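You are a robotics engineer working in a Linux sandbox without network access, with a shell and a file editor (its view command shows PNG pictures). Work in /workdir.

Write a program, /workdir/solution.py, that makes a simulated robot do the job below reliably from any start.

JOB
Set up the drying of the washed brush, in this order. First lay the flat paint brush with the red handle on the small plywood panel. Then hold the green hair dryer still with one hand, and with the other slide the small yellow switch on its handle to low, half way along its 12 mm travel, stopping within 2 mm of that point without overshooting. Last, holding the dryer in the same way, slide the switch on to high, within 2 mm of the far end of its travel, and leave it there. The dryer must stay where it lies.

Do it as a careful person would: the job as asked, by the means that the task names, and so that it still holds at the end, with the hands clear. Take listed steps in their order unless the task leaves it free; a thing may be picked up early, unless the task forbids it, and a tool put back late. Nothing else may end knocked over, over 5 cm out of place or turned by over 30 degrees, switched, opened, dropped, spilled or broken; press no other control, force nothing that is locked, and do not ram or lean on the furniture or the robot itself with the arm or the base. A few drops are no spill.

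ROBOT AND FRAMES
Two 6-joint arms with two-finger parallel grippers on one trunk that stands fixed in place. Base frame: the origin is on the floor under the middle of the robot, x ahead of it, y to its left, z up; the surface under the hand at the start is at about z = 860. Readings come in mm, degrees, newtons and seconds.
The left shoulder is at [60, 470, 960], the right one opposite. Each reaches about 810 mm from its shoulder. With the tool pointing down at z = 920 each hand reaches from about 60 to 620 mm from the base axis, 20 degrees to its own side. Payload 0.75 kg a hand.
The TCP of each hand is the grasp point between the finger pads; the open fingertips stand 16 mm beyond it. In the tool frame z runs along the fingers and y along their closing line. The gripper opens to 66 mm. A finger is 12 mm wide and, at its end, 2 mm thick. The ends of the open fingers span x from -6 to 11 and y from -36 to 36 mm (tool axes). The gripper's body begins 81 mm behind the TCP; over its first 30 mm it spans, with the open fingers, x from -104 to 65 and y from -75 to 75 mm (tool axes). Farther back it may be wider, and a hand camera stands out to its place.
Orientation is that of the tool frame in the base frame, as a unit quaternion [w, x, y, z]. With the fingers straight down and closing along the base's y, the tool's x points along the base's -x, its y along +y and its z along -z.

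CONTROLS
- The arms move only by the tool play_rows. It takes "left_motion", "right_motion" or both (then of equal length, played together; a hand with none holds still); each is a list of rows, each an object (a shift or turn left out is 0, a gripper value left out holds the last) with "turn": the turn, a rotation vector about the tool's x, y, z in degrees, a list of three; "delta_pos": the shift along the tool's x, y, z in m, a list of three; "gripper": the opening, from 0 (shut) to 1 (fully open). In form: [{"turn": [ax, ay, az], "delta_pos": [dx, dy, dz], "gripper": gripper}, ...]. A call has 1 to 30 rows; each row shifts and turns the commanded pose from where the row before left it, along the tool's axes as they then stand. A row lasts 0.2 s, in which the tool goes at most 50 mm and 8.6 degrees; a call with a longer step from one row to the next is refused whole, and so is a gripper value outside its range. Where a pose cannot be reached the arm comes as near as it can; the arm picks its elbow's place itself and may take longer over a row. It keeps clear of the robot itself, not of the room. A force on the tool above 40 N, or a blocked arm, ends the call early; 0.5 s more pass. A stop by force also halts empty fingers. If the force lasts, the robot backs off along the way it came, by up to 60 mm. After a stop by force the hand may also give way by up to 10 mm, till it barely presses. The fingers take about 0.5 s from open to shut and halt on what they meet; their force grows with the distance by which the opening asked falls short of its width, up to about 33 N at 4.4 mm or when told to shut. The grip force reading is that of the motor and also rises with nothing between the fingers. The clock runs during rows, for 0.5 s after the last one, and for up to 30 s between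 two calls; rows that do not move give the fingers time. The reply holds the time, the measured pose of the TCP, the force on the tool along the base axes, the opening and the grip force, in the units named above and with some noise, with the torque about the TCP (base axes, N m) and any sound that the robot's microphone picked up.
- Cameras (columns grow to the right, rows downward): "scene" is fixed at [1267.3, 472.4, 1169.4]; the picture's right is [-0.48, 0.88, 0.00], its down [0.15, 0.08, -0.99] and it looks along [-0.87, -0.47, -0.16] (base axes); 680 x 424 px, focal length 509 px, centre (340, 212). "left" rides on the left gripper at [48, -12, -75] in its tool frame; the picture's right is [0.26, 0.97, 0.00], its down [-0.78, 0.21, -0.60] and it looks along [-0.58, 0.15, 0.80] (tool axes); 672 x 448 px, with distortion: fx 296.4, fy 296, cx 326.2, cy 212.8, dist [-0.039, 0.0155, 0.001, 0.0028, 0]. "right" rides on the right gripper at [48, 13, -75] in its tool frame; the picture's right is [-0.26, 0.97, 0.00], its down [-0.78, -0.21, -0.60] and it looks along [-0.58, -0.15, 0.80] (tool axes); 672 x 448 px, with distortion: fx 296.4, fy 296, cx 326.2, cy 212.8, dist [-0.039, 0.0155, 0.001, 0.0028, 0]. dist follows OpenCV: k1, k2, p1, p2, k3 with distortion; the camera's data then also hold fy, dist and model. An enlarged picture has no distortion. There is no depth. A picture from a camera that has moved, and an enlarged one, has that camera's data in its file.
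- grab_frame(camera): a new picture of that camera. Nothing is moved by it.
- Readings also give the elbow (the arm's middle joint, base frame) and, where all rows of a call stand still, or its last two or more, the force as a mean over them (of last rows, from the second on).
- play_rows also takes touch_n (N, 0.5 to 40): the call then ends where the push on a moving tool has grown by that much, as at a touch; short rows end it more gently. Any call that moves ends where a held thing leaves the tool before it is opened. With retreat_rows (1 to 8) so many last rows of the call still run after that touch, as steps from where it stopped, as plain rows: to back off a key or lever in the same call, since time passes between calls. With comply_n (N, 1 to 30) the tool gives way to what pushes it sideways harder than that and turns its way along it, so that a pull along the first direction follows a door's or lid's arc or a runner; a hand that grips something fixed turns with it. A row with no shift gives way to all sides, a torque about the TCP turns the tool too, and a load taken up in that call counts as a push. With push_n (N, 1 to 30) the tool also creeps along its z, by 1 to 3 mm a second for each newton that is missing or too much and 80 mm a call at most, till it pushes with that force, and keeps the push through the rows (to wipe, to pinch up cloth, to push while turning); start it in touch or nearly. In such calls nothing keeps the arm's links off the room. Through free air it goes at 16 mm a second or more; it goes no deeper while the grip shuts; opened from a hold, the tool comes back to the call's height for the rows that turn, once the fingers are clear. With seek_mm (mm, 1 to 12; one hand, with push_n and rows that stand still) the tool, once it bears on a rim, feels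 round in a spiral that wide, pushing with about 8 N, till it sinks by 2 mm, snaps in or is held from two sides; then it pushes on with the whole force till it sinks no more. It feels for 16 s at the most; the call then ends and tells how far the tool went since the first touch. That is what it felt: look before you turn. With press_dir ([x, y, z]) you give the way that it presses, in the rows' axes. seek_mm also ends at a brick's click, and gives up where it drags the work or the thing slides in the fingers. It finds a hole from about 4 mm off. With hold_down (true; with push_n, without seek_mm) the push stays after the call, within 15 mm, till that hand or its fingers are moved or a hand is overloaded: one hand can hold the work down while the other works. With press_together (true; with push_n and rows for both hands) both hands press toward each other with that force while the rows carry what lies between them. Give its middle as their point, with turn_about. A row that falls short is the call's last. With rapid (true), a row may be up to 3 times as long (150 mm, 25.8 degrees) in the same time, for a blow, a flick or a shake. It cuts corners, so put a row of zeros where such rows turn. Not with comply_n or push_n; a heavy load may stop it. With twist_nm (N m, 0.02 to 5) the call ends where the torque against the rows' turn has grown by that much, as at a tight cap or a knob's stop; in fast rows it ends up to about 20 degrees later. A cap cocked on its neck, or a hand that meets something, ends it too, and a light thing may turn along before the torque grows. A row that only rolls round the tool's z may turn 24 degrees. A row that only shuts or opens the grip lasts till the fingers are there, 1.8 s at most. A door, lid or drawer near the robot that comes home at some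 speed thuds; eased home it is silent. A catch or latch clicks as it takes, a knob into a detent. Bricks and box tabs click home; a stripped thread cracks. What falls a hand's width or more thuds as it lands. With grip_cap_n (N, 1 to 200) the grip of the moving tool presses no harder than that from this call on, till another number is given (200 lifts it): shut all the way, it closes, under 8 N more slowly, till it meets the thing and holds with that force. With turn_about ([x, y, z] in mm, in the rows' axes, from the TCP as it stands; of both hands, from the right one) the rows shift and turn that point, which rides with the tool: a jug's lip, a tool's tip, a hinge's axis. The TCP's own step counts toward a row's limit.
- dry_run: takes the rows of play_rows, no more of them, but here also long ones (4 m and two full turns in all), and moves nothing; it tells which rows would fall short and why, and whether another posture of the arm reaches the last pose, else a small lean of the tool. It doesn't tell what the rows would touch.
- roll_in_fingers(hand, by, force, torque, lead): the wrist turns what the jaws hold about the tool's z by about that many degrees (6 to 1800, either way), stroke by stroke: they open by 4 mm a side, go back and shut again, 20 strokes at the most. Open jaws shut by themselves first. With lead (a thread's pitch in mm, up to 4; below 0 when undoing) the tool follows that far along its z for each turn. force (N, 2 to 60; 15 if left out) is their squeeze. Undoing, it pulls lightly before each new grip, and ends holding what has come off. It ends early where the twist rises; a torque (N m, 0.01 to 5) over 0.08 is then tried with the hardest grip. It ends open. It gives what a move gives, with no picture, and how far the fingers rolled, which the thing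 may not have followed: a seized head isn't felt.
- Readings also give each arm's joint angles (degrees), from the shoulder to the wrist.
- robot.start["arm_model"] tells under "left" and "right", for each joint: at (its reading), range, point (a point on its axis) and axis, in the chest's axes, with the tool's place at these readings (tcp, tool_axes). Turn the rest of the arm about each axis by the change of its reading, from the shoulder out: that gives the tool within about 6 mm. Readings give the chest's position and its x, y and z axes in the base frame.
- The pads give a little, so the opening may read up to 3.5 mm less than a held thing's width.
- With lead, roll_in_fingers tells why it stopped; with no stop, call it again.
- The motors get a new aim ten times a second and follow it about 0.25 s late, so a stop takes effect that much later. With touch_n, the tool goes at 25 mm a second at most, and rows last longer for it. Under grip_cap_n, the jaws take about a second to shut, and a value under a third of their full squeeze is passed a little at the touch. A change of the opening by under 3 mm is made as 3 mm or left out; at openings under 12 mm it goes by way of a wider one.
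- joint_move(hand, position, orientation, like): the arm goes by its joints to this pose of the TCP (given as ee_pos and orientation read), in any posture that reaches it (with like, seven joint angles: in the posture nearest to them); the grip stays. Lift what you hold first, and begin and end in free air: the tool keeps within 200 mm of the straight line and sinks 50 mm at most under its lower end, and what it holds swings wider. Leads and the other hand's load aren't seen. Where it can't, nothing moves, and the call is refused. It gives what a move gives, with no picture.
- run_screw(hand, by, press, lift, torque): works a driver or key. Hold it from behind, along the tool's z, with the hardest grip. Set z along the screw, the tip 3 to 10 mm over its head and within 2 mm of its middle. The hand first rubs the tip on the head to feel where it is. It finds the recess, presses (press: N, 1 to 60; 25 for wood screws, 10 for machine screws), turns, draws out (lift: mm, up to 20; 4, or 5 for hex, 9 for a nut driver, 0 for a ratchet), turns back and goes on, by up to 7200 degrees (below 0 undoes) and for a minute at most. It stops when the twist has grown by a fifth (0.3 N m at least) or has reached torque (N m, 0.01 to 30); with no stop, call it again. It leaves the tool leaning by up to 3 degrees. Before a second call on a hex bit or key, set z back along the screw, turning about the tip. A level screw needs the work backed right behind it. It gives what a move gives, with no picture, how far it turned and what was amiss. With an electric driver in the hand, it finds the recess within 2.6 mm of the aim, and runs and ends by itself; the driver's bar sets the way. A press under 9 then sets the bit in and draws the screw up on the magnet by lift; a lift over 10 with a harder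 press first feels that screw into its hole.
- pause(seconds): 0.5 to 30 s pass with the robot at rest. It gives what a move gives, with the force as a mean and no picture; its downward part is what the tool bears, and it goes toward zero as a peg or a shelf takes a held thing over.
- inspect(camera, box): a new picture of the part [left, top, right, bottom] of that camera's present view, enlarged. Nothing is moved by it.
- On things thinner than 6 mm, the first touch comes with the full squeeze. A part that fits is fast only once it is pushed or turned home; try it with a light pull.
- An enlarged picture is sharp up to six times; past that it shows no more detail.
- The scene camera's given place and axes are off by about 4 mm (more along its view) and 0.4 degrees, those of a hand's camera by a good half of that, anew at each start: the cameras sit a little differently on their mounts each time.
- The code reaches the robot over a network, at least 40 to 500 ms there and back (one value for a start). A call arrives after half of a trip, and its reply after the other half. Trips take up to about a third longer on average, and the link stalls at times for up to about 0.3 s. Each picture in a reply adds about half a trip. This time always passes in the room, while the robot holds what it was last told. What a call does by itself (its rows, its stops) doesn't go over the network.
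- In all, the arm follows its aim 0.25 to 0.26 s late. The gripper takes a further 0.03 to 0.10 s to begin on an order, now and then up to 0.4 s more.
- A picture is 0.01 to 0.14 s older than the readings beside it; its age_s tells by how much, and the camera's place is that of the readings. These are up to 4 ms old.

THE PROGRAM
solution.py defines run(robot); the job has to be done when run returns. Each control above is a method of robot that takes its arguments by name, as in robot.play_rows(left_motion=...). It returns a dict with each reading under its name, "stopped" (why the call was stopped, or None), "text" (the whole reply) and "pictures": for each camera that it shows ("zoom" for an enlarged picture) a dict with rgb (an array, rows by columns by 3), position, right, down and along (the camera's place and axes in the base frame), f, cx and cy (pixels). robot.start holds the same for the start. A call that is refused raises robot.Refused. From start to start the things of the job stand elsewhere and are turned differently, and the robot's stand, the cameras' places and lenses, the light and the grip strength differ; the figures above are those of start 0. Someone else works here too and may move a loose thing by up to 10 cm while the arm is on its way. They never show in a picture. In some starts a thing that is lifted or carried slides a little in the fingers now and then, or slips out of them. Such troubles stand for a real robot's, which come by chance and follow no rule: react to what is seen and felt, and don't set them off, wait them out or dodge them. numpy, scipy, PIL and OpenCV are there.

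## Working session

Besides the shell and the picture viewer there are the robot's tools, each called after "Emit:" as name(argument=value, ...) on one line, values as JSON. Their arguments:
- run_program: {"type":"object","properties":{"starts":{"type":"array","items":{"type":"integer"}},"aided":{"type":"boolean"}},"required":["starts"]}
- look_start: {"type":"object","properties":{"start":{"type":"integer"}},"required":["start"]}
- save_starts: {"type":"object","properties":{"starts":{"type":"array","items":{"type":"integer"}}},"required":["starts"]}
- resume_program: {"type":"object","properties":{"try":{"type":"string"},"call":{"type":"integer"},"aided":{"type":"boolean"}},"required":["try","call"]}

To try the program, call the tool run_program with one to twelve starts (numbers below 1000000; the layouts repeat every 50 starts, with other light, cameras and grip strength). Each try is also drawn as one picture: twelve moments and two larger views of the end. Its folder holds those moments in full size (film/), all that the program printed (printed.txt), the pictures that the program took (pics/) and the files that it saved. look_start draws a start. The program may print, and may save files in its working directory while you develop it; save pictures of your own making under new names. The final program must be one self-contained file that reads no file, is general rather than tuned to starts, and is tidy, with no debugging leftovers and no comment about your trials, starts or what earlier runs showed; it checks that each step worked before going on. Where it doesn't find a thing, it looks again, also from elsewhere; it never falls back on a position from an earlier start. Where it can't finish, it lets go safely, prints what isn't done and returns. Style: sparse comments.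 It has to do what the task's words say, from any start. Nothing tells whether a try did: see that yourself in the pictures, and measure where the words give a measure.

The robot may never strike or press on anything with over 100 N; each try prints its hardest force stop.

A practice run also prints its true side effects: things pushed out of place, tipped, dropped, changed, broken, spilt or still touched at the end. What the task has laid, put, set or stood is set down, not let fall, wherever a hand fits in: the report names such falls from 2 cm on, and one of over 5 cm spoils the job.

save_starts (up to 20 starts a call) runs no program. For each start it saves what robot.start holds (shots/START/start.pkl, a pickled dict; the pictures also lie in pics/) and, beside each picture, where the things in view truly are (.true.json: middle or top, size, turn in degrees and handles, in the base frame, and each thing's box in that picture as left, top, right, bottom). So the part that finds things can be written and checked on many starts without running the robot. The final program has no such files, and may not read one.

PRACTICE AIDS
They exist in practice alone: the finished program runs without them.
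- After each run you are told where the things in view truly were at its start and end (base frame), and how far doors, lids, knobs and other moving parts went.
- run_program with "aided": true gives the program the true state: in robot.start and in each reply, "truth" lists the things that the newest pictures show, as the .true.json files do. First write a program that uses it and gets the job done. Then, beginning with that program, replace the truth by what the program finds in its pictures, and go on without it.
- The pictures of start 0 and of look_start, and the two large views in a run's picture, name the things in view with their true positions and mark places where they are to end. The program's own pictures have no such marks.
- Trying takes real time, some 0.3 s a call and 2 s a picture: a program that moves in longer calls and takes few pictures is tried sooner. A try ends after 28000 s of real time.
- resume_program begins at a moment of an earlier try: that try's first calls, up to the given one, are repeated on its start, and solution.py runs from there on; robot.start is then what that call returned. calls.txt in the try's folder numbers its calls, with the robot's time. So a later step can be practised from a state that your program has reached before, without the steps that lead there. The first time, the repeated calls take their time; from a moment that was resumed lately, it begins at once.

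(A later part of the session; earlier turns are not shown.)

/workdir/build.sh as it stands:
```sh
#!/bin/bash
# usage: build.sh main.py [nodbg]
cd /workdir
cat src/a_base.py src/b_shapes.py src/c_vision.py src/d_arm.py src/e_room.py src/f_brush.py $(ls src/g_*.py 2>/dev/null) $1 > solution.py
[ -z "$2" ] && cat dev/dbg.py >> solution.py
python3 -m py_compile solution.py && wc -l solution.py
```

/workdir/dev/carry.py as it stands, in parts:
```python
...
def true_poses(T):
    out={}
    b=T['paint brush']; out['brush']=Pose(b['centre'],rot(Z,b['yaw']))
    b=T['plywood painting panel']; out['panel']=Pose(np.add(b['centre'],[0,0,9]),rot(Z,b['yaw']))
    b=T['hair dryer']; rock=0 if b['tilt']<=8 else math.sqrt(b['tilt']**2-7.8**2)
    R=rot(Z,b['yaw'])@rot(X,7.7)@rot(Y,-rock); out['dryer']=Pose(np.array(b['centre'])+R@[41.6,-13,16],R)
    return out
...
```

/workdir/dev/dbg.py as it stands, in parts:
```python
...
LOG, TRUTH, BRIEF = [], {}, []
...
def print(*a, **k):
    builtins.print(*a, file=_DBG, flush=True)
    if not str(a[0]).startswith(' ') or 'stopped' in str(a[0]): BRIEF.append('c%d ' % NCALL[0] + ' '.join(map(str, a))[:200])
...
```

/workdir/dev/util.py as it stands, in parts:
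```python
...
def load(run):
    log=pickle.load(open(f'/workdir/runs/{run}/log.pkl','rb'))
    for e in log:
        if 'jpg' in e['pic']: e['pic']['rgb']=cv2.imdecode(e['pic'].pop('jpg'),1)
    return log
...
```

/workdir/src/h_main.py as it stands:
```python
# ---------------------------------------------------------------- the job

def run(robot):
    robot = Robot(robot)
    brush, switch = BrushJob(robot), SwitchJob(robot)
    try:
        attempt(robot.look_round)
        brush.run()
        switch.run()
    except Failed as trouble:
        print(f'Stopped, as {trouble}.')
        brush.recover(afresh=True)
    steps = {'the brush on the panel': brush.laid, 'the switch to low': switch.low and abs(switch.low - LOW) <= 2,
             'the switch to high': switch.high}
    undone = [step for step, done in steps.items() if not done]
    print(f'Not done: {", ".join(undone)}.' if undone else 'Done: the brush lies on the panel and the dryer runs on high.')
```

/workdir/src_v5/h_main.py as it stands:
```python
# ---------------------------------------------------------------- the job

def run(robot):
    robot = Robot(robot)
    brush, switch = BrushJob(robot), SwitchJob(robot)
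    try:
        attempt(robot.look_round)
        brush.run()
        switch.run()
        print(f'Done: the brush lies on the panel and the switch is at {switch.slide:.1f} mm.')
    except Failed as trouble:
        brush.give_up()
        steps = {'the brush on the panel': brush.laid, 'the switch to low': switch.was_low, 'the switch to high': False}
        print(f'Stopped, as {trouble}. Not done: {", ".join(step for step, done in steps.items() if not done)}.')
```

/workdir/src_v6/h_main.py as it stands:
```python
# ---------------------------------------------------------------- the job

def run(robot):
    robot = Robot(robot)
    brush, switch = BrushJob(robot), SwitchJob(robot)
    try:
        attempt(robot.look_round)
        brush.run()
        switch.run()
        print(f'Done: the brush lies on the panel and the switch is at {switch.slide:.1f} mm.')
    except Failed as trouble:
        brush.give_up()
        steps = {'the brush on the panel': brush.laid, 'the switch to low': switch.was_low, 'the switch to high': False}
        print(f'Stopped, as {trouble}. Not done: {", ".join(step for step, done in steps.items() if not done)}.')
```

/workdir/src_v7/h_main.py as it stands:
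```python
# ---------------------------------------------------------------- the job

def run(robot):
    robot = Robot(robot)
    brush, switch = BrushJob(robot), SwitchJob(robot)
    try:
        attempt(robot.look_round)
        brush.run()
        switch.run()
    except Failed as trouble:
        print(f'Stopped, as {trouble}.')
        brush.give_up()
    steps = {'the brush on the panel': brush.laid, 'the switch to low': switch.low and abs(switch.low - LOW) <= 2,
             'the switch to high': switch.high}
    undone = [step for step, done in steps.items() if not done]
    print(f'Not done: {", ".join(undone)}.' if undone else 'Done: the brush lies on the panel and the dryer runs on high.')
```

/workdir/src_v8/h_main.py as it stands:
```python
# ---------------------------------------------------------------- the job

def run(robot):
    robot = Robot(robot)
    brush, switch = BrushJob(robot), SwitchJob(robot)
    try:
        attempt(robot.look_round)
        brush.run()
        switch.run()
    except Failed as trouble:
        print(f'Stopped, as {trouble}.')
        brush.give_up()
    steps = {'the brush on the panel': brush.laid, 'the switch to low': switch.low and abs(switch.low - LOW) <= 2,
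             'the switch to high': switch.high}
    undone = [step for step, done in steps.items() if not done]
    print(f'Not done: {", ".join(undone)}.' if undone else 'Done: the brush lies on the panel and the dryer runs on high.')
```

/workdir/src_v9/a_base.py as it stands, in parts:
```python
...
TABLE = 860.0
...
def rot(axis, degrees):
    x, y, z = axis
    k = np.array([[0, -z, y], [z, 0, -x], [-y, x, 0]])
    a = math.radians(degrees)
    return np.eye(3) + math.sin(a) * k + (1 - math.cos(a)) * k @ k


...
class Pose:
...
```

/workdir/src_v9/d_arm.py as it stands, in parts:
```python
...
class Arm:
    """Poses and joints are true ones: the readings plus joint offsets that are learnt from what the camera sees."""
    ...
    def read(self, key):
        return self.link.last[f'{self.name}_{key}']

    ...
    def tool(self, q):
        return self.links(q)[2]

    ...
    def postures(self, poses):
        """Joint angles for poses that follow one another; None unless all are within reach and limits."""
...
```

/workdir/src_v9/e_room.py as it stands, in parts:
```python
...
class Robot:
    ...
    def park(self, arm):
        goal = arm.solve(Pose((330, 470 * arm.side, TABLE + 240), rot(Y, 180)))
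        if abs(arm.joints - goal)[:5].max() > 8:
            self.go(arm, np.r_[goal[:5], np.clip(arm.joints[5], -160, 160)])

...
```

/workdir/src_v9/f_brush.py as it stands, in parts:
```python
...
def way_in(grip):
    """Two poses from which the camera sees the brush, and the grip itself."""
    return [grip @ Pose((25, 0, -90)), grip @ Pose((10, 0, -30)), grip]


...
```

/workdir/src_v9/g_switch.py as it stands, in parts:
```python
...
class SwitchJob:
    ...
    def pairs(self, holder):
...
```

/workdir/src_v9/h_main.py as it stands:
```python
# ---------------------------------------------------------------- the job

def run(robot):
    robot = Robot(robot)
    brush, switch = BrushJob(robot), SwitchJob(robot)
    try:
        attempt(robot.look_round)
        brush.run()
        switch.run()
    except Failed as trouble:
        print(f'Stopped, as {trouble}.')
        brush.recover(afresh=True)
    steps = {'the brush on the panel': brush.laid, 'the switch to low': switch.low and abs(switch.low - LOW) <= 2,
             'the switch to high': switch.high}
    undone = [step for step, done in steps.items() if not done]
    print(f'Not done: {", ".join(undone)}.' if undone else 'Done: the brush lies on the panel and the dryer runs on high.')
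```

```bash
cd /workdir; ls runs/041_start401 | head -20; sed -n 1,5p runs/041_start401/calls.txt | cut -c1-400; grep -n -E "straddle|jaws|lower|stopped|Brush|slides|cord gap" runs/041_start409/dbg.txt | cut -c1-220 | head -60
```

```text
calls.txt
dbg.txt
f001_find_dryer.jpg
f002_find_panel.jpg
f003_find_panel.jpg
f004_find_dryer.jpg
f005_find_dryer.jpg
f006_find_brush.jpg
f007_find_brush.jpg
f008_cord.jpg
f009_fit_brush.jpg
f010_fit_brush.jpg
f011_cord.jpg
f012_find_brush.jpg
f013_find_brush.jpg
f014_cord.jpg
f015_fit_brush.jpg
f016_fit_brush.jpg
f017_cord.jpg
f018_fit_brush.jpg
1 0.4 s grab_frame
2 3.7 s play_rows
3 7.2 s play_rows
4 7.6 s grab_frame
5 11.5 s play_rows
18:  f008 cord gap -25.2 {-92: 126, -76: 105, -60: 87, -44: 72, -30: 58, 26: -3, 36: -13, 46: -18, 70: 0}
19:  slides [(np.float64(3.4), -92, array([-113.,   41.]), -15), (np.float64(3.4), -76, array([-113.,   41.]), -15), (np.float64(3.4), -60, array([-113.,   41.]), -15)]
20:  straddle -92 [ 0.4 -0.  -0.9]
26:  f011 cord gap 980.1 {-92: 986, -76: 985, -60: 986, -44: 989, -30: 990, 26: 975, 36: 975, 46: 975, 70: 975}
27: jaws c21-22 0.0s right (np.float64(48.7),) w 48.9 F 0.0
29: lower c24-35 0.0s right True tip [ 496.4 -502.5  861.9] F [9.4, -4.8, 13.3]
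30: jaws c36-37 0.0s right (0,) w 17.7 F 24.0
31:Brush: the brush is on its edge in the right hand.
33: lower c38-58 0.1s right True tip [ 498.1 -499.6  866.1] F [-2.5, -0.4, 11.9]
34: jaws c59-60 0.0s right (45.7,) w 41.9 F 0.1
36: jaws c63-64 0.0s right (66.0,) w 66.0 F 0.0
40:  f014 cord gap -3.3 {-92: 123, -76: 102, -60: 82, -44: 64, -30: 50, 26: -3, 36: -3, 46: 1, 70: 11}
41:  slides [(np.float64(2.2), -92, array([-113.,   41.]), -15), (np.float64(2.2), -76, array([-113.,   41.]), -15), (np.float64(2.2), -60, array([-113.,   41.]), -15)]
42:  straddle -92 [ 0.4 -0.  -0.9]
48:  f017 cord gap 980.1 {-92: 986, -76: 985, -60: 986, -44: 989, -30: 990, 26: 975, 36: 975, 46: 975, 70: 975}
49: jaws c74-75 0.0s right (np.float64(48.7),) w 48.9 F 0.0
51: lower c76-88 0.0s right True tip [ 493.4 -496.6  861.9] F [3.4, -2.1, 13.4]
52: jaws c89-90 0.0s right (0,) w 28.9 F 24.0
53: lower c92-103 0.0s right True tip [ 439.1 -604.7  861.7] F [0.5, -1.6, 29.0]
54:   [stopped] 105 stopped in row 1 (right hand): the force on the tool passed its limit at 40 N (the reading
55: jaws c104-105 0.0s right (42.9,) w 41.9 F 0.0
57: jaws c108-109 0.0s right (66.0,) w 66.0 F 0.0
62:  f020 cord gap 27.7 {-92: 327, -76: 303, -60: 279, -44: 255, -30: 234, 26: 150, 36: 135, 46: 120, 70: 84}
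63:  straddle -76 [ 0.4 -0.  -0.9]
69:  f023 cord gap 980.1 {-92: 986, -76: 985, -60: 986, -44: 989, -30: 990, 26: 975, 36: 975, 46: 975, 70: 975}
70: jaws c120-121 0.0s right (np.float64(50.30927835051546),) w 49.9 F 0.1
72: lower c122-133 0.0s right True tip [ 442.1 -587.7  862. ] F [0.3, -3.7, 13.5]
73: jaws c134-135 0.0s right (0,) w 30.2 F 24.2
84: jaws c153-154 0.0s left (0,) w 50.2 F 23.6
86: jaws c154-155 0.0s right (66.0,) w 66.0 F 0.1
91: lower c160-175 0.0s left True tip [458.9 179.8 880.9] F [-0.9, 1.1, 12.5]
92: jaws c176-177 0.0s left (66.0,) w 65.5 F 0.1
94: jaws c180-181 0.0s left (66.0,) w 66.0 F 0.1
114: jaws c200-201 0.0s left (0, 16) w 39.8 F 14.5
116: jaws c201-202 0.0s right (44.0,) w 43.9 F 0.1
127: jaws c214-215 0.0s right (np.float64(37.130458233094224),) w 36.9 F 0.0
129: jaws c216-217 0.0s right (np.float64(34.03045823309422),) w 33.8 F 0.1
132: jaws c218-219 0.0s right (np.float64(30.93045823309422),) w 30.9 F 0.0
135: jaws c220-221 0.0s right (np.float64(27.83045823309422),) w 28.1 F 0.4
138: jaws c222-223 0.0s right (np.float64(24.730458233094218),) w 25.2 F 0.0
141: jaws c224-225 0.0s right (np.float64(21.630458233094217),) w 21.3 F 0.2
146: jaws c226-227 0.0s right (np.float64(28.630458233094217),) w 28.1 F 0.1
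149: jaws c228-229 0.0s right (np.float64(25.530458233094215),) w 25.5 F 0.3
152: jaws c230-231 0.0s right (np.float64(22.430458233094214),) w 22.6 F 0.2
155: jaws c232-233 0.0s right (np.float64(19.330458233094213),) w 19.8 F 0.5
160: jaws c234-235 0.0s right (44.0,) w 43.7 F 0.1
167: jaws c250-251 0.0s right (np.float64(38.77253156322385),) w 39.0 F 0.0
169: jaws c252-253 0.0s right (np.float64(35.67253156322385),) w 36.1 F 0.8
171: jaws c254-255 0.0s right (np.float64(32.57253156322385),) w 32.2 F 0.0
174: jaws c256-257 0.0s right (np.float64(39.57253156322385),) w 39.3 F 0.1
176: jaws c258-259 0.0s right (np.float64(32.838069151430155),) w 33.3 F 0.1
178: jaws c260-261 0.0s right (np.float64(29.738069151430153),) w 29.4 F 0.1
181: jaws c262-263 0.0s right (np.float64(39.43952000856536),) w 39.3 F 0.1
185: jaws c266-267 0.0s right (np.float64(30.909524382035904),) w 31.2 F 0.0
189: jaws c269-270 0.0s right (np.float64(27.809524382035903),) w 27.3 F 0.1
192: jaws c271-272 0.0s right (np.float64(35.285697167022484),) w 35.4 F 0.1
195: jaws c274-275 0.0s right (40.0,) w 40.3 F 0.1
199: jaws c280-281 0.0s right (66.0,) w 66.0 F 0.0
200: jaws c281-282 0.0s left (66.0,) w 65.8 F 0.2
202: jaws c286-287 0.0s left (66.0,) w 65.8 F 0.0
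```

```bash
cd /workdir; sed -n 110,140p runs/041_start401/calls.txt; sed -n 83,106p runs/041_start401/dbg.txt | cut -c1-250; python3 - <<'E'
import pickle,numpy as np
L=pickle.load(open('runs/041_start401/log.pkl','rb'))
for e in L:
    s=e['state']
    print(s['clock'],e['cam'],s['left_joint angles'],s['left_ee_pos'],s['left_force'])
E
cat dev/e6.py
```

```text
110 183.5 s grab_frame
111 186.9 s play_rows
112 190.5 s play_rows
113 190.9 s grab_frame
114 194.9 s play_rows
115 200.6 s play_rows
116 201.0 s grab_frame
117 209.1 s play_rows
118 209.4 s grab_frame
119 211.4 s play_rows
120 212.6 s play_rows
121 213.6 s play_rows
122 215.3 s play_rows
123 216.4 s play_rows
124 218.2 s play_rows
125 219.7 s play_rows
126 221.3 s play_rows
127 221.7 s grab_frame
128 223.9 s play_rows
129 227.3 s play_rows
130 227.7 s grab_frame
131 231.9 s play_rows
132 236.9 s play_rows
133 237.2 s grab_frame
134 239.2 s play_rows
135 239.7 s grab_frame
136 241.1 s play_rows
137 242.8 s play_rows
138 249.9 s play_rows
139 252.4 s play_rows
140 253.9 s play_rows
 plan c109-116 2.0s holder left w 0 cost 18.3 at [-133.5   67.2   15.1] z [ 0.7  0.6 -0.4] push 0.0 x [1. 0. 0.] z [ 0. -0. -1.]
 go c116-117 0.0s left [ -46.4   43.3   64.3   13.9   -1.6 -103.8] miss [-2.5 -1.5 11.4] w 66.1
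  f027 c118 fit dryer [ 534.4 -233.2  909.8] -90.0 up [0.3 8.4] err [ 0.4 -2.6  3.7 -0.3 -0.7  0. ] {'green': (89, 0.98)}
Switch: the left hand does not get to its place.
 jaws c121-122 0.0s right (66.0,) w 66.1 F 0.1
 go c124-125 0.0s left [  0.  -16.5  99.8  -0.   96.7 -95.1] miss [-229.8  478.9  100.7] w 66.1
 jaws c125-126 0.0s left (66.0,) w 66.1 F 0.0
  f028 c127 find dryer [ 533.  -233.2  908.4] -89.5 up [0.1 7.2] err [-1.  -2.6  2.3 -0.1  0.5  0.5] {'yellow': (14, 0.88), 'plate': (10, 0.56), 'green': (126, 0.75)}
 go c127-128 0.0s left [  0.  -16.5  99.8  -0.   96.7 -75.4] miss [-228.9  475.8  102. ] w 66.1
 go c128-129 0.0s right [ 31.7   9.3  76.2  -1.2  64.5 152.4] miss [ 2.2  1.1 -1.2] w 66.1
  f029 c130 find dryer [ 535.8 -233.8  907.3] -90.1 up [0.9 7.9] err [ 1.8 -3.2  1.2 -0.9 -0.3 -0.1] {'yellow': (26, 1.0), 'plate': (54, 0.92), 'green': (148, 0.99)}
 learn c130-130 0.0s True right dryer L [ 0.9 -0.1 -0.1 -3.  -0.3  0.3] R [-1.  -0.3  0.1  1.6  0.4 -0.2] up [1.1 7.9] err [ 1.6 -3.8  0.9 -1.1 -0.2 -0. ] lens [ 45.8  12.8 -74.1] True
 go c130-131 0.0s right [  0.  -16.5  99.8  -0.   96.7 152.4] miss [-3.7 -2.3  0.2] w 66.1
 go c131-132 0.1s left [ -55.    30.3   68.5    3.7   21.2 -154.2] miss [  12.7  135.1 -105.5] w 66.1
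  f030 c133 find dryer [ 547.3 -147.7  905.9] 157.8 up [4.8 7.7] err [  13.4   82.9   -0.2   -3.2    4.7 -112.1] {'green': (30, 0.88)}
 learn c133-133 0.0s False left dryer L [ 0.9 -0.1 -0.1 -3.  -0.3  0.3] R [-1.  -0.3  0.1  1.6  0.4 -0.2] up [1.1 7.9] err [ 1.6 -3.8  0.9 -1.1 -0.2 -0. ] lens [ 48.3 -11.5 -73.7] True
 learn c133-133 0.0s True left dryer L [ 0.9 -0.1 -0.2 -3.  -0.2  0.3] R [-1.  -0.3  0.1  1.6  0.4 -0.2] up [4.7 7.9] err [  13.4   82.2    0.9   -3.3    4.5 -112.2] lens [ 48.3 -11.5 -73.7] True
 plan c126-133 2.0s holder left w 0 cost 10.2 at [  9. -83.  16.] z [-0.6  0.6 -0.5] push 2.9 x [-0.8 -0.4  0.4] z [-0.4 -0.2 -0.9]
 go c133-134 0.0s left [-36.2  43.7  55.6 -53.   39.1  65.5] miss [ 121.9  196.3 -170.1] w 66.1
  f031 c135 fit dryer [ 546.8 -153.   908.9] 160.5 up [5.1 7.8] err [  12.8   77.6    2.8   -3.6    4.8 -109.5] {'green': (22, 0.79)}
Switch: the left hand does not get to its place.
 jaws c136-137 0.0s right (66.0,) w 66.1 F 0.1
 go c137-139 0.1s left [  0.  -16.5  99.8  -0.   96.7  56.2] miss [ 4.1 -0.  26.6] w 66.1
 jaws c139-140 0.0s left (66.0,) w 66.1 F 0.1
0.0 scene [62.3, 33.6, 0.0, 34.2, 0.1, 113.0, 62.2] [288.0, 35.5, 1090.5] [-2.0, 2.0, -1.7]
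7.2 left [41.3, 14.4, 0.0, 54.7, -1.6, 97.2, 127.4] [408.9, 171.1, 1148.7] [14.1, -12.3, 8.9]
11.5 left [54.9, 29.4, 0.0, 69.6, -5.9, 20.9, 153.3] [450.7, -72.6, 1045.7] [1.9, 0.1, 5.2]
22.0 right [-1.3, -15.6, 0.0, 100.3, -1.5, 96.2, 152.0] [332.3, 481.6, 1093.4] [11.7, -0.3, 3.2]
22.0 scene [-1.3, -15.6, 0.0, 100.3, -1.5, 96.2, 152.0] [332.3, 481.6, 1093.4] [11.7, -0.3, 3.2]
26.5 right [-1.4, -15.7, 0.0, 100.4, -1.5, 96.2, 152.0] [331.4, 481.7, 1092.8] [9.7, 0.2, 3.5]
37.1 right [-1.4, -15.9, 0.0, 100.5, -1.5, 96.2, 152.0] [330.3, 481.7, 1093.0] [6.4, -0.8, 2.1]
41.9 right [-1.4, -16.0, 0.0, 100.6, -1.4, 96.2, 152.0] [330.0, 481.7, 1093.2] [5.5, 0.1, 1.3]
41.9 right [-1.4, -16.0, 0.0, 100.6, -1.4, 96.2, 152.0] [330.0, 481.7, 1093.2] [5.5, 0.1, 1.3]
69.0 scene [-1.4, -16.2, 0.0, 100.5, -1.4, 96.3, 152.0] [329.6, 481.9, 1094.6] [0.0, 0.3, -0.2]
72.6 right [-1.4, -16.2, 0.0, 100.5, -1.4, 96.3, 152.0] [329.5, 481.9, 1094.6] [-0.8, 0.7, -1.0]
80.2 right [-1.4, -16.2, 0.0, 100.5, -1.4, 96.3, 152.0] [329.5, 481.9, 1094.6] [-1.0, 0.1, -0.5]
85.1 right [-1.4, -16.1, 0.0, 100.5, -1.4, 96.4, 152.0] [329.5, 481.9, 1094.6] [-1.0, -0.9, 0.1]
85.1 right [-1.4, -16.1, 0.0, 100.5, -1.4, 96.4, 152.0] [329.5, 481.9, 1094.6] [-1.0, -0.9, 0.1]
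119.9 left [51.7, 25.6, 0.0, 68.7, 7.7, 59.9, 157.6] [394.9, 8.4, 1004.9] [-9.7, 13.4, -2.6]
121.9 left [51.7, 28.8, 0.0, 62.5, 7.8, 63.9, 157.9] [400.6, -0.9, 1007.8] [-13.4, 15.4, -5.1]
126.3 left [52.3, 33.6, 0.0, 65.8, 7.7, 56.1, 157.4] [405.6, -14.1, 947.2] [2.9, -2.0, 6.6]
153.0 scene [49.6, 12.2, 0.0, 103.1, -33.6, 55.7, -99.4] [412.4, 197.4, 940.0] [-0.7, 1.4, 3.2]
182.1 left [24.9, 12.2, 0.0, 57.1, 0.5, 96.3, -158.3] [469.5, 278.1, 1153.0] [-15.3, 9.3, -11.2]
182.1 scene [24.9, 12.2, 0.0, 57.1, 0.5, 96.3, -158.3] [469.5, 278.1, 1153.0] [-15.3, 9.3, -11.2]
190.5 right [-0.3, -15.8, 0.0, 101.0, -1.3, 96.3, -159.3] [329.4, 476.2, 1090.6] [7.9, -1.2, 1.7]
200.6 left [48.1, 44.7, 0.0, 33.9, 2.7, 57.5, -127.2] [512.0, -46.1, 1046.1] [-19.2, 20.6, -7.1]
209.1 left [47.3, 44.6, 0.0, 63.9, -1.9, -0.8, 89.8] [553.7, -64.9, 976.9] [10.2, -12.7, -0.4]
221.3 scene [44.9, 35.6, 0.0, 75.4, 12.1, -1.7, 75.7] [551.1, -16.9, 996.2] [15.2, -11.2, -5.4]
227.3 right [44.9, 35.0, 0.0, 76.1, 35.5, -1.8, 32.6] [550.4, -13.7, 995.6] [9.7, -5.6, -7.5]
236.9 left [63.3, 60.6, 0.0, 17.2, 130.9, -6.4, -53.3] [425.6, -220.2, 1147.0] [5.5, 9.0, 12.5]
239.2 left [63.2, 60.5, 0.0, 16.7, 131.4, -4.9, -58.0] [422.5, -220.4, 1154.8] [4.1, 8.4, 12.2]
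253.9 scene [-2.4, -15.9, 0.0, 104.8, 1.3, 94.3, -57.9] [324.1, 476.2, 1071.3] [11.9, -1.2, 4.0]
258.5 right [-2.4, -16.0, 0.0, 104.9, 1.3, 94.3, -57.9] [323.2, 476.5, 1071.2] [9.2, -0.8, 1.0]
268.5 left [47.6, 36.3, 0.0, 53.9, 6.5, 45.1, -97.8] [497.7, -32.2, 1023.9] [-16.1, 16.9, -4.8]
272.1 left [48.1, 43.1, 0.0, 65.2, 10.7, -3.2, -99.2] [546.5, -69.0, 992.0] [2.0, -1.6, 5.5]
275.8 left [48.1, 61.3, 0.0, 33.1, -2.2, 12.8, -90.5] [582.9, -111.2, 969.4] [-20.5, 25.7, 0.7]
322.2 right [48.5, 67.4, 0.0, 32.7, -14.3, 4.8, -78.1] [585.3, -117.7, 916.3] [-1.3, 4.5, 12.6]
322.2 right [48.5, 67.4, 0.0, 32.7, -14.3, 4.8, -78.1] [585.3, -117.7, 916.3] [-1.3, 4.5, 12.6]
326.2 right [48.5, 67.4, 0.0, 32.7, -14.3, 4.8, -78.1] [585.2, -117.9, 916.2] [-2.5, 4.9, 12.6]
329.2 right [48.5, 67.4, 0.0, 32.7, -14.3, 4.8, -78.1] [585.2, -117.9, 916.2] [-2.2, 3.0, 12.1]
343.7 right [48.5, 67.5, 0.0, 32.7, -14.4, 4.7, -78.1] [585.0, -118.1, 915.8] [-1.7, 3.4, 11.8]
347.6 right [48.5, 67.5, 0.0, 32.6, -14.2, 4.7, -78.2] [585.0, -118.2, 915.9] [-4.1, 11.2, 12.1]
350.1 right [48.5, 67.5, 0.0, 32.6, -14.2, 4.8, -78.3] [585.1, -118.2, 915.8] [-4.5, 10.9, 12.3]
352.4 right [48.5, 67.6, 0.0, 32.6, -14.2, 4.8, -78.3] [585.1, -118.1, 915.7] [-4.0, 8.7, 12.0]
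354.8 right [48.5, 67.6, 0.0, 32.6, -14.2, 4.8, -78.3] [585.0, -118.1, 915.6] [-3.4, 8.2, 11.5]
357.1 right [48.5, 67.6, 0.0, 32.5, -14.2, 4.8, -78.4] [585.1, -118.1, 915.5] [-2.8, 6.9, 12.0]
359.5 right [48.5, 67.6, 0.0, 32.5, -14.2, 4.8, -78.4] [585.2, -118.0, 915.5] [-3.2, 6.8, 11.6]
362.0 right [48.5, 67.6, 0.0, 32.5, -14.2, 4.8, -78.4] [585.3, -117.9, 915.4] [-2.6, 6.2, 11.3]
364.4 right [48.5, 67.6, 0.0, 32.5, -14.2, 4.9, -78.4] [585.4, -117.9, 915.4] [-2.7, 5.7, 11.5]
366.7 right [48.5, 67.6, 0.0, 32.5, -14.2, 4.9, -78.4] [585.4, -117.8, 915.3] [-3.8, 5.8, 13.0]
369.0 right [48.5, 67.6, 0.0, 32.5, -14.2, 4.9, -78.4] [585.5, -117.7, 915.3] [-1.2, 5.3, 11.7]
371.5 right [48.5, 67.6, 0.0, 32.5, -14.2, 4.9, -78.4] [586.0, -117.6, 915.4] [-3.0, 5.1, 12.4]
373.8 right [48.5, 67.6, 0.0, 32.5, -14.2, 4.9, -78.4] [586.0, -117.7, 915.4] [-3.3, 4.3, 11.0]
379.6 right [48.5, 67.6, 0.0, 32.5, -14.1, 4.9, -78.4] [585.9, -117.7, 915.3] [-1.7, 3.7, 11.6]
383.3 right [48.5, 67.7, 0.0, 32.5, -14.1, 4.9, -78.4] [585.9, -117.7, 915.3] [-2.1, 3.3, 12.2]
386.7 right [48.5, 67.7, 0.0, 32.5, -14.1, 4.9, -78.4] [585.9, -117.7, 915.1] [-1.8, 3.9, 11.2]
390.1 right [48.5, 67.7, 0.0, 32.5, -14.1, 4.9, -78.4] [586.0, -117.6, 915.1] [-2.1, 3.5, 11.2]
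395.8 right [48.5, 67.7, 0.0, 32.5, -14.1, 4.9, -78.4] [586.0, -117.6, 915.0] [-2.4, 3.4, 11.5]
399.6 right [48.5, 67.7, 0.0, 32.5, -14.1, 4.9, -78.4] [586.1, -117.5, 915.0] [-1.7, 4.6, 10.7]
# ---------------------------------------------------------------- experiment: resume with the brush on edge in the right hand
def run(robot):
    class W:
        Refused = robot.Refused
        def __getattr__(self, k): return getattr(robot, k)
    w = W(); start = dict(robot.start); pics = {}; truth = []
    for cam in ('scene', 'left', 'right'):
        r = robot.grab_frame(camera=cam); pics[cam] = r['pictures'][cam]; truth += r.get('truth', [])
    start['pictures'] = pics; start['truth'] = truth; w.start = start
    R = Robot(w)
    T = true_poses(TRUTH)
    R.dryer.pose, R.panel.pose = T['dryer'], T['panel']
    R.brush.pose = Pose((397.5, -295, 875.4), rot(Z, 172.2))
    job = BrushJob(R); job.end = 'handle'
    R.right.held = brush_grip(-76, 0, 18).inv
    try: job.run()
    except Failed as e: print('Stopped', e); job.recover(True)
```

```bash
cd /workdir; cat > dev/e7.py <<'E'
# ---------------------------------------------------------------- experiment: stuck wrist
def run(robot):
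    class W:
        Refused = robot.Refused
        def __getattr__(self, k): return getattr(robot, k)
    w = W(); start = dict(robot.start); pics = {}; truth = []
    for cam in ('scene', 'left', 'right'):
        r = robot.grab_frame(camera=cam); pics[cam] = r['pictures'][cam]; truth += r.get('truth', [])
    start['pictures'] = pics; start['truth'] = truth; w.start = start
    R = Robot(w)
    T = true_poses(TRUTH)
    R.dryer.pose = T['dryer']
    import builtins
    call = R.link.call
    def c2(name, **k):
        r = call(name, **k)
        builtins.print(name, len(k.get('left_motion', [])), r['text'][:330].replace('\n', ' / '), r.get('left_joint angles'))
        return r
    R.link.call = c2
    builtins.print(R.left.joints)
    try:
        R.park(R.left)
        builtins.print(R.left.joints)
        goal = Pose((330, 470, TABLE + 240), rot(Y, 180))
        q = Rotation.from_matrix(goal.R).as_quat()
        r = R.link.call('joint_move', hand='left', position=list(goal.p), orientation=list(np.roll(q, 1)), like=[0, -16, 0, 100, 0, 96, 0])
    except Failed as e: builtins.print('Stopped', e)
E
./build.sh dev/e7.py
```

```text
1657 solution.py
```

Emit:
resume_program(try="041_start401", call=124, aided=true)

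```text
start 401: the program ran to its end; ended at 227 s after 5 calls; force stops 0; side effects: none; picture: runs/042_start401/film.png
truly, at the start (base frame, mm): paint brush middle [519.0, -402.0, 868.0], turned -50.0 degrees; plywood painting panel middle [455.0, 216.0, 869.0], turned -165.0 degrees; hair dryer middle [549.0, -189.0, 892.0], turned -90.0 degrees; hair dryer switch middle [534.0, -231.0, 911.0], slid to -0.0 (shut 0.0, open 12.0); hair dryer impeller middle [615.0, -245.0, 900.0], turned to -1.0 degrees (shut 0.0, open 360.0)
truly, at the end (base frame, mm): paint brush middle [449.0, 211.0, 886.0], turned -164.0 degrees; plywood painting panel middle [456.0, 214.0, 869.0], turned -165.0 degrees; hair dryer middle [549.0, -189.0, 892.0], turned -90.0 degrees; hair dryer switch middle [534.0, -231.0, 911.0], slid to -0.0 (shut 0.0, open 12.0); spray can cap middle [685.0, 450.0, 1034.0], turned -80.0 degrees; black spray can middle [685.0, 450.0, 943.0], turned -80.0 degrees; webbing spray can middle [647.0, 622.0, 929.0], turned -53.0 degrees; hair dryer impeller middle [615.0, -245.0, 900.0], turned to -1.0 degrees (shut 0.0, open 360.0)
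truly, parts that move: hair dryer switch slides from 0 (shut) to 12 (open) mm: -0 at the start, -0 to -0 on the way, -0 at the end; hair dryer impeller turns from 0 (shut) to 360 (open) degrees: -1 at the start, -1 to -1 on the way, -1 at the end
[-47.2  22.5  90.9  -3.3  -5.9 -86. ]
play_rows 20 clock: 225.1 / left_ee_pos: [328.5, 475.3, 1103.8] / left_orientation: [-0.007, -0.683, 0.73, -0.02] / left_force: [11.7, -1.1, 5.7] / left_ft_torque: [-0.09, -0.32, 0.01] / left_gripper_width: 66.1 / left_grip_force: 0.0 / left_joint angles: [-2.8, -17.3, 0.0, 99.7, 2.2, 96.6, 83.6] / left_elbow: [28.0, 467.9, 1264.1] / right_ee_pos: [333.3, -47 [-2.8, -17.3, 0.0, 99.7, 2.2, 96.6, 83.6]
[  2.8 -17.3  99.7  -2.2  96.6 -83.6]
joint_move 0 clock: 227.2 / left_ee_pos: [329.4, 470.9, 1100.1] / left_orientation: [0.0, -0.004, 1.0, -0.002] / left_force: [-2.2, 0.4, 4.3] / left_ft_torque: [0.04, 0.35, 0.04] / left_gripper_width: 66.1 / left_grip_force: 0.1 / left_joint angles: [-0.3, -16.6, 0.0, 99.8, 0.2, 96.9, 0.2] / left_elbow: [32.0, 470.0, 1264.7] / right_ee_pos: [333.2, -473.3, 10 [-0.3, -16.6, 0.0, 99.8, 0.2, 96.9, 0.2]
```

```bash
cd /workdir; cat > solution.py <<'E'
def run(robot):
    print(robot.start['text'][:1500]); print(robot.start['stopped'], [k for k in robot.start])
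E
```

```text
(no output)
```

Emit:
resume_program(try="041_start401", call=125)

```text
start 401: the program ran to its end; ended at 225 s after 0 calls; force stops 0; side effects: none; picture: runs/043_start401/film.png
truly, at the start (base frame, mm): paint brush middle [519.0, -402.0, 868.0], turned -50.0 degrees; plywood painting panel middle [455.0, 216.0, 869.0], turned -165.0 degrees; hair dryer middle [549.0, -189.0, 892.0], turned -90.0 degrees; hair dryer switch middle [534.0, -231.0, 911.0], slid to -0.0 (shut 0.0, open 12.0); hair dryer impeller middle [615.0, -245.0, 900.0], turned to -1.0 degrees (shut 0.0, open 360.0)
truly, at the end (base frame, mm): paint brush middle [449.0, 211.0, 886.0], turned -164.0 degrees; plywood painting panel middle [456.0, 214.0, 869.0], turned -165.0 degrees; hair dryer middle [549.0, -189.0, 892.0], turned -90.0 degrees; hair dryer switch middle [534.0, -231.0, 911.0], slid to -0.0 (shut 0.0, open 12.0); spray can cap middle [685.0, 450.0, 1034.0], turned -80.0 degrees; webbing spray can middle [647.0, 622.0, 929.0], turned -53.0 degrees; black spray can middle [685.0, 450.0, 943.0], turned -80.0 degrees; hair dryer impeller middle [615.0, -245.0, 900.0], turned to -1.0 degrees (shut 0.0, open 360.0); shard tray middle [500.0, 850.0, 877.0], turned -90.0 degrees
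truly, parts that move: hair dryer switch slides from 0 (shut) to 12 (open) mm: -0 at the start, -0 to -0 on the way, -0 at the end; hair dryer impeller turns from 0 (shut) to 360 (open) degrees: -1 at the start, -1 to -1 on the way, -1 at the end
clock: 225.3
left_ee_pos: [320.6, 519.5, 1096.0]
left_orientation: [-0.06, 0.733, -0.678, -0.015]
left_force: [12.3, 0.1, 5.8]
left_ft_torque: [1.0, -0.23, 0.07]
left_gripper_width: 66.1
left_grip_force: 0.2
left_joint angles: [-6.4, -20.2, 0.0, 104.1, 174.3, -92.1, -92.4]
left_elbow: [12.9, 465.0, 1262.1]
left hand out of reach, approached as far as the arm can: row 26 (row 26: joint 4 at its end (1 is at the shoulder); short by 22.0 mm and 4.0 degrees)
right_ee_pos: [333.3, -473.3, 1097.4]
right_orientation: [0.004, 0.969, 0.246, 0.001]
right_force: [4.1, 0.3, 1.2]
right_ft_torque: [-0.06, -0.07, -0.04]
right_gripper_width: 66.1
right_grip_force: 0.0
right_joint angles: [-0.4, -16.1, 0.0, 99.9, -0.4, 95.9, 151.0]
right_elbow: [34.2, -470.0, 1265.0]
left joints allow a turn about the tool's z of: [80.0, -260.0]
chest position: [-0.1, -0.1, 960.2]
chest axes: [[1.0, 0.0, 0.0], [0.0, 1.0, 0.0], [0.0, 0.0, 1.0]]
None ['stopped', 'text', 'clock', 'left_ee_pos', 'left_orientation', 'left_force', 'left_ft_torque', 'left_gripper_width', 'left_grip_force', 'left_joint angles', 'left_elbow', 'left hand out of reach, approached as far as the arm can', 'right_ee_pos', 'right_orientation', 'right_force', 'right_ft_torque', 'right_gripper_width', 'right_grip_force', 'right_joint angles', 'right_elbow', "left joints allow a turn about the tool's z of", 'chest position', 'chest axes', 'pictures', 'arm_model']
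```

Emit:
resume_program(try="041_start401", call=119)

```text
start 401: the program ran to its end; ended at 211 s after 0 calls; force stops 0; side effects: none; picture: runs/044_start401/film.png
truly, at the start (base frame, mm): paint brush middle [519.0, -402.0, 868.0], turned -50.0 degrees; plywood painting panel middle [455.0, 216.0, 869.0], turned -165.0 degrees; hair dryer middle [549.0, -189.0, 892.0], turned -90.0 degrees; hair dryer switch middle [534.0, -231.0, 911.0], slid to -0.0 (shut 0.0, open 12.0); hair dryer impeller middle [615.0, -245.0, 900.0], turned to -1.0 degrees (shut 0.0, open 360.0)
truly, at the end (base frame, mm): paint brush middle [449.0, 211.0, 886.0], turned -164.0 degrees; plywood painting panel middle [456.0, 214.0, 869.0], turned -165.0 degrees; hair dryer middle [549.0, -189.0, 892.0], turned -90.0 degrees; hair dryer switch middle [534.0, -231.0, 911.0], slid to -0.0 (shut 0.0, open 12.0); hair dryer impeller middle [615.0, -245.0, 900.0], turned to -1.0 degrees (shut 0.0, open 360.0); white canvas middle [825.0, 135.0, 870.0], turned -90.0 degrees
truly, parts that move: hair dryer switch slides from 0 (shut) to 12 (open) mm: -0 at the start, -0 to -0 on the way, -0 at the end; hair dryer impeller turns from 0 (shut) to 360 (open) degrees: -1 at the start, -1 to -1 on the way, -1 at the end
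clock: 211.3
left_ee_pos: [561.2, -72.9, 987.9]
left_orientation: [0.232, -0.275, 0.749, -0.556]
left_force: [-13.7, 19.5, 2.1]
left_ft_torque: [0.06, -0.02, -0.02]
left_gripper_width: 66.1
left_grip_force: 0.2
left_joint angles: [47.3, 46.3, 0.0, 59.4, -6.3, 0.1, 93.7]
left_elbow: [234.9, 280.0, 1124.1]
left hand out of reach, approached as far as the arm can: row 2 (row 2: joint 6 at its end (1 is at the shoulder); short by 17.0 mm and 0.0 degrees)
right_ee_pos: [334.0, -473.2, 1096.9]
right_orientation: [0.004, 0.969, 0.247, 0.001]
right_force: [6.4, 0.6, 2.1]
right_ft_torque: [-0.08, -0.15, -0.04]
right_gripper_width: 66.1
right_grip_force: 0.0
right_joint angles: [-0.4, -15.9, 0.0, 99.8, -0.4, 95.9, 151.0]
right_elbow: [35.2, -470.0, 1265.0]
left joints allow a turn about the tool's z of: [360.0, -90.0]
chest position: [-0.1, -0.1, 960.2]
chest axes: [[1.0, 0.0, 0.0], [0.0, 1.0, 0.0], [0.0, 0.0, 1.0]]
None ['stopped', 'text', 'clock', 'left_ee_pos', 'left_orientation', 'left_force', 'left_ft_torque', 'left_gripper_width', 'left_grip_force', 'left_joint angles', 'left_elbow', 'left hand out of reach, approached as far as the arm can', 'right_ee_pos', 'right_orientation', 'right_force', 'right_ft_torque', 'right_gripper_width', 'right_grip_force', 'right_joint angles', 'right_elbow', "left joints allow a turn about the tool's z of", 'chest position', 'chest axes', 'pictures', 'arm_model']
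```

```bash
cd /workdir; ls dev shots | head -120; cat dev/carry.py; grep -l "out of reach" runs/*/printed.txt 2>/dev/null | head
```

```text
dev:
carry.py
cord1.py
cordset.pkl
cordset.py
core0.py
dbg.py
e1.py
e2.py
e3.py
e4.py
e5.py
e6.py
e7.py
m1.py
m2.py
m3.py
mont.py
replay.py
rests.py
shape.py
showlog.py
solution_028.py
solution_032.py
steps.py
util.py

shots:
0
1
10
11
12
13
14
15
16
17
18
19
2
3
4
5
6
7
8
9
import sys, pickle, glob, time
sys.path.insert(0,'/workdir')
import solution as S
from solution import *
np.set_printoptions(precision=0, suppress=True, linewidth=200)
def true_poses(T):
    out={}
    b=T['paint brush']; out['brush']=Pose(b['centre'],rot(Z,b['yaw']))
    b=T['plywood painting panel']; out['panel']=Pose(np.add(b['centre'],[0,0,9]),rot(Z,b['yaw']))
    b=T['hair dryer']; rock=0 if b['tilt']<=8 else math.sqrt(b['tilt']**2-7.8**2)
    R=rot(Z,b['yaw'])@rot(X,7.7)@rot(Y,-rock); out['dryer']=Pose(np.array(b['centre'])+R@[41.6,-13,16],R)
    return out
import json
L={}
for n in range(20):
    L[n]=true_poses({t['name']:t for t in json.load(open(f'shots/{n}/pics/000_scene.true.json'))['things']})
for d in sorted(glob.glob('runs/03[3-7]_start*')):
    n=int(d.split('start')[1])%50
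    if n not in L:
        try: L[n]=true_poses(pickle.load(open(d+'/log.pkl','rb'))[0]['truth'])
        except Exception as e: pass
class Fake: start=pickle.load(open('shots/0/start.pkl','rb'))
Arm.joints=property(lambda s:s.q); Arm.pose=property(lambda s:s.tool(s.q)); Arm.width=property(lambda s:30)
Arm.calibrate=lambda s,p:None
def swing(s,qs):
    route=[s.q]+list(qs); path=np.vstack([np.linspace(a,b,12) for a,b in zip(route,route[1:])]); s.q=route[-1]
    if s.held:
        B=[s.tool(q)@s.held for q in path]
        P=np.array([b.p for b in B]); tilt=max(math.degrees(math.acos(min(1,b.R[2,2]))) for b in B)
        print(' | %s n%2d z %3.0f..%3.0f..%3.0f xmin %3.0f tilt %2.0f j5 %3.0f'%(s.name[0],len(qs),P[0,2]-860,P[:,2].max()-860,P[-1,2]-860,min(b(BRUSH_BALLS[:,:3])[:,0].min() for b in B[len(B)//4:-len(B)//4]),tilt,abs(path[:,4]).min()),end='')
Arm.swing=swing
r=Robot(Fake)
for n,T in sorted(L.items()):
    print('%2d'%n,end='')
    for a in (r.left,r.right): a.q=np.array([0,-16.6,99.8,0,96.7,0]); a.held=None
    r.brush.pose,r.panel.pose,r.dryer.pose=T['brush'],T['panel'],T['dryer']
    J=BrushJob(r); ok=False; t=time.process_time()
    for arm in (r.left,r.right) if r.brush.pose.p[1]>-120 else (r.right,):
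        for _,end,grip in J.grips(arm,r.brush.pose,np.array([1000j]))[:25]:
            if J.placings(grip.inv) if arm is r.left else J.meeting(end,grip.inv): ok=True; break
        if ok: break
    if not ok: print('no grip'); continue
    arm.q=arm.postures(way_in(r.brush.pose@grip)+[(r.brush.pose@grip).shifted(38*Z)])[-1]; arm.held=grip.inv
    try:
        if arm is r.right:
            giving,taking,end=J.meeting(end,arm.held); r.go(arm,giving); seen=arm.pose@arm.held
            grip=min(J.takings(end,seen,giving),key=lambda o:o[0])[2]
            r.left.q=r.left.postures(way_in(seen@grip))[-1]; r.left.held=grip.inv; arm.held=None; arm.q=np.array([0,-16.6,99.8,0,96.7,0])
        r.go(r.left,J.placings(r.left.held)[0][2])
    except Failed as e: print(e,end='')
    print('  %.1fs'%(time.process_time()-t))
runs/043_start401/printed.txt
runs/044_start401/printed.txt
```

```bash
cd /workdir; cat > dev/layouts.py <<'E'
import sys, pickle, glob, time, json
sys.path.insert(0,'/workdir')
import solution as S
from solution import *
np.set_printoptions(precision=0, suppress=True, linewidth=200)
def true_poses(T):
    out={}
    b=T['paint brush']; out['brush']=Pose(b['centre'],rot(Z,b['yaw']))
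    b=T['plywood painting panel']; out['panel']=Pose(np.add(b['centre'],[0,0,9]),rot(Z,b['yaw']))
    b=T['hair dryer']; rock=0 if b['tilt']<=8 else math.sqrt(b['tilt']**2-7.8**2)
    R=rot(Z,b['yaw'])@rot(X,7.7)@rot(Y,-rock); out['dryer']=Pose(np.array(b['centre'])+R@[41.6,-13,16],R)
    return out
L={}
for n in range(20):
    L[n]=true_poses({t['name']:t for t in json.load(open(f'shots/{n}/pics/000_scene.true.json'))['things']})
for d in sorted(glob.glob('runs/03[3-7]_start*')):
    n=int(d.split('start')[1])%50
    if n not in L:
        try: L[n]=true_poses(pickle.load(open(d+'/log.pkl','rb'))[0]['truth'])
        except Exception as e: pass
class Fake: start=pickle.load(open('shots/0/start.pkl','rb'))
Arm.joints=property(lambda s:s.q); Arm.pose=property(lambda s:s.tool(s.q)); Arm.width=property(lambda s:66)
Arm.calibrate=lambda s,p:None
r=Robot(Fake)
for a in (r.left,r.right): a.q=np.array([0,-16.6,99.8,0,96.7,0]); a.held=None
E
cat > dev/plans.py <<'E'
exec(open('/workdir/dev/layouts.py').read())
only=[int(a) for a in sys.argv[1:]]
for n,T in sorted(L.items()):
    if only and n not in only: continue
    r.panel.pose,r.dryer.pose=T['panel'],T['dryer']
    J=SwitchJob(r)
    opts=sorted([o for a in (r.left,r.right) for o in J.pairs(a)],key=lambda o:o[0])
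    print('%2d'%n,T['dryer'].p[:2],'%4.0f'%T['dryer'].yaw,len(opts),end=' ')
    shown=-1
    for c,arm,h,p in opts:
        q=np.array(arm.postures(h.way_in(r.dryer.pose))); j5=0 if q[:,4].min()*q[:,4].max()<0 else abs(q[:,4]).min()
        if j5>shown+4:
            shown=j5
            print('| %.1f %s w%d j5 %.0f j3 %.0f'%(c,arm.name[0],h.width,j5,q[:,2].min()),end=' ')
            if only: print(h.tool.p,h.tool.R[:,2]*10,q[:,3],q[:,5])
            if j5>20: break
    print()
E
./build.sh src/h_main.py nodbg; python3 dev/plans.py
```

```text
1531 solution.py
 0 [ 359. -134.] -140 195 | 6.3 l w38 j5 18 j3 91 | 7.3 l w38 j5 29 j3 83 
 1 [ 534. -231.]  -90 14 | 20.6 l w0 j5 10 j3 22 
 2 [ 443. -146.]  -61 205 | 2.0 l w54 j5 34 j3 75 
 3 [ 451. -242.]  -35 150 | 1.1 l w54 j5 58 j3 40 
 4 [409. -73.] -119 183 | 4.9 l w38 j5 30 j3 98 
 5 [ 578. -198.]   91 57 | 13.6 l w0 j5 34 j3 30 
 6 [569. -44.]   90 291 | 10.9 r w54 j5 67 j3 70 
 7 [ 475. -111.]  -20 181 | 1.7 l w54 j5 49 j3 80 
 8 [529. -52.]  -23 186 | 3.0 l w54 j5 38 j3 88 
 9 [ 489. -159.] -110 109 | 4.9 l w38 j5 42 j3 49 
10 [601. -75.]   -3 147 | 3.8 l w54 j5 58 j3 61 
11 [522.  10.]   31 146 | 4.2 l w54 j5 78 j3 53 
12 [ 470. -113.]  170 160 | 4.9 r w54 j5 66 j3 60 
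13 [ 406. -108.] -141 198 | 6.9 l w38 j5 12 j3 93 | 7.3 l w38 j5 26 j3 84 
14 [ 377. -100.] -115 220 | 1.3 l w54 j5 55 j3 47 
15 [515. -72.]   58 149 | 4.6 l w54 j5 54 j3 44 
16 [ 436. -181.]  -48 195 | 0.2 l w54 j5 32 j3 76 
17 [463. -67.]  -34 179 | 2.6 l w54 j5 41 j3 90 
18 [419. -25.]  -88 190 | 2.4 l w54 j5 47 j3 77 
19 [ 356. -108.] -173 174 | 3.5 r w54 j5 82 j3 46 
21 [ 414. -126.]   10 150 | 0.4 l w54 j5 72 j3 52 
22 [ 457. -145.]  -86 219 | 2.7 l w54 j5 51 j3 43 
24 [495. -90.]   55 149 | 4.6 l w54 j5 53 j3 45 
27 [428. -92.]  -15 179 | 1.7 l w54 j5 54 j3 87 
30 [ 447. -168.]  -28 179 | 1.7 l w54 j5 48 j3 71 
31 [ 414. -162.]  -90 237 | 1.1 l w54 j5 65 j3 29 
32 [464. -62.]  -90 223 | 0.1 l w54 j5 60 j3 50 
33 [ 427. -140.] -114 235 | 4.1 l w54 j5 40 j3 33 
34 [ 408. -130.]  -25 181 | 1.7 l w54 j5 47 j3 86 
37 [ 391. -108.]  -92 214 | 0.0 l w54 j5 54 j3 60 
38 [567. -84.]   46 150 | 5.2 l w54 j5 55 j3 39 
```

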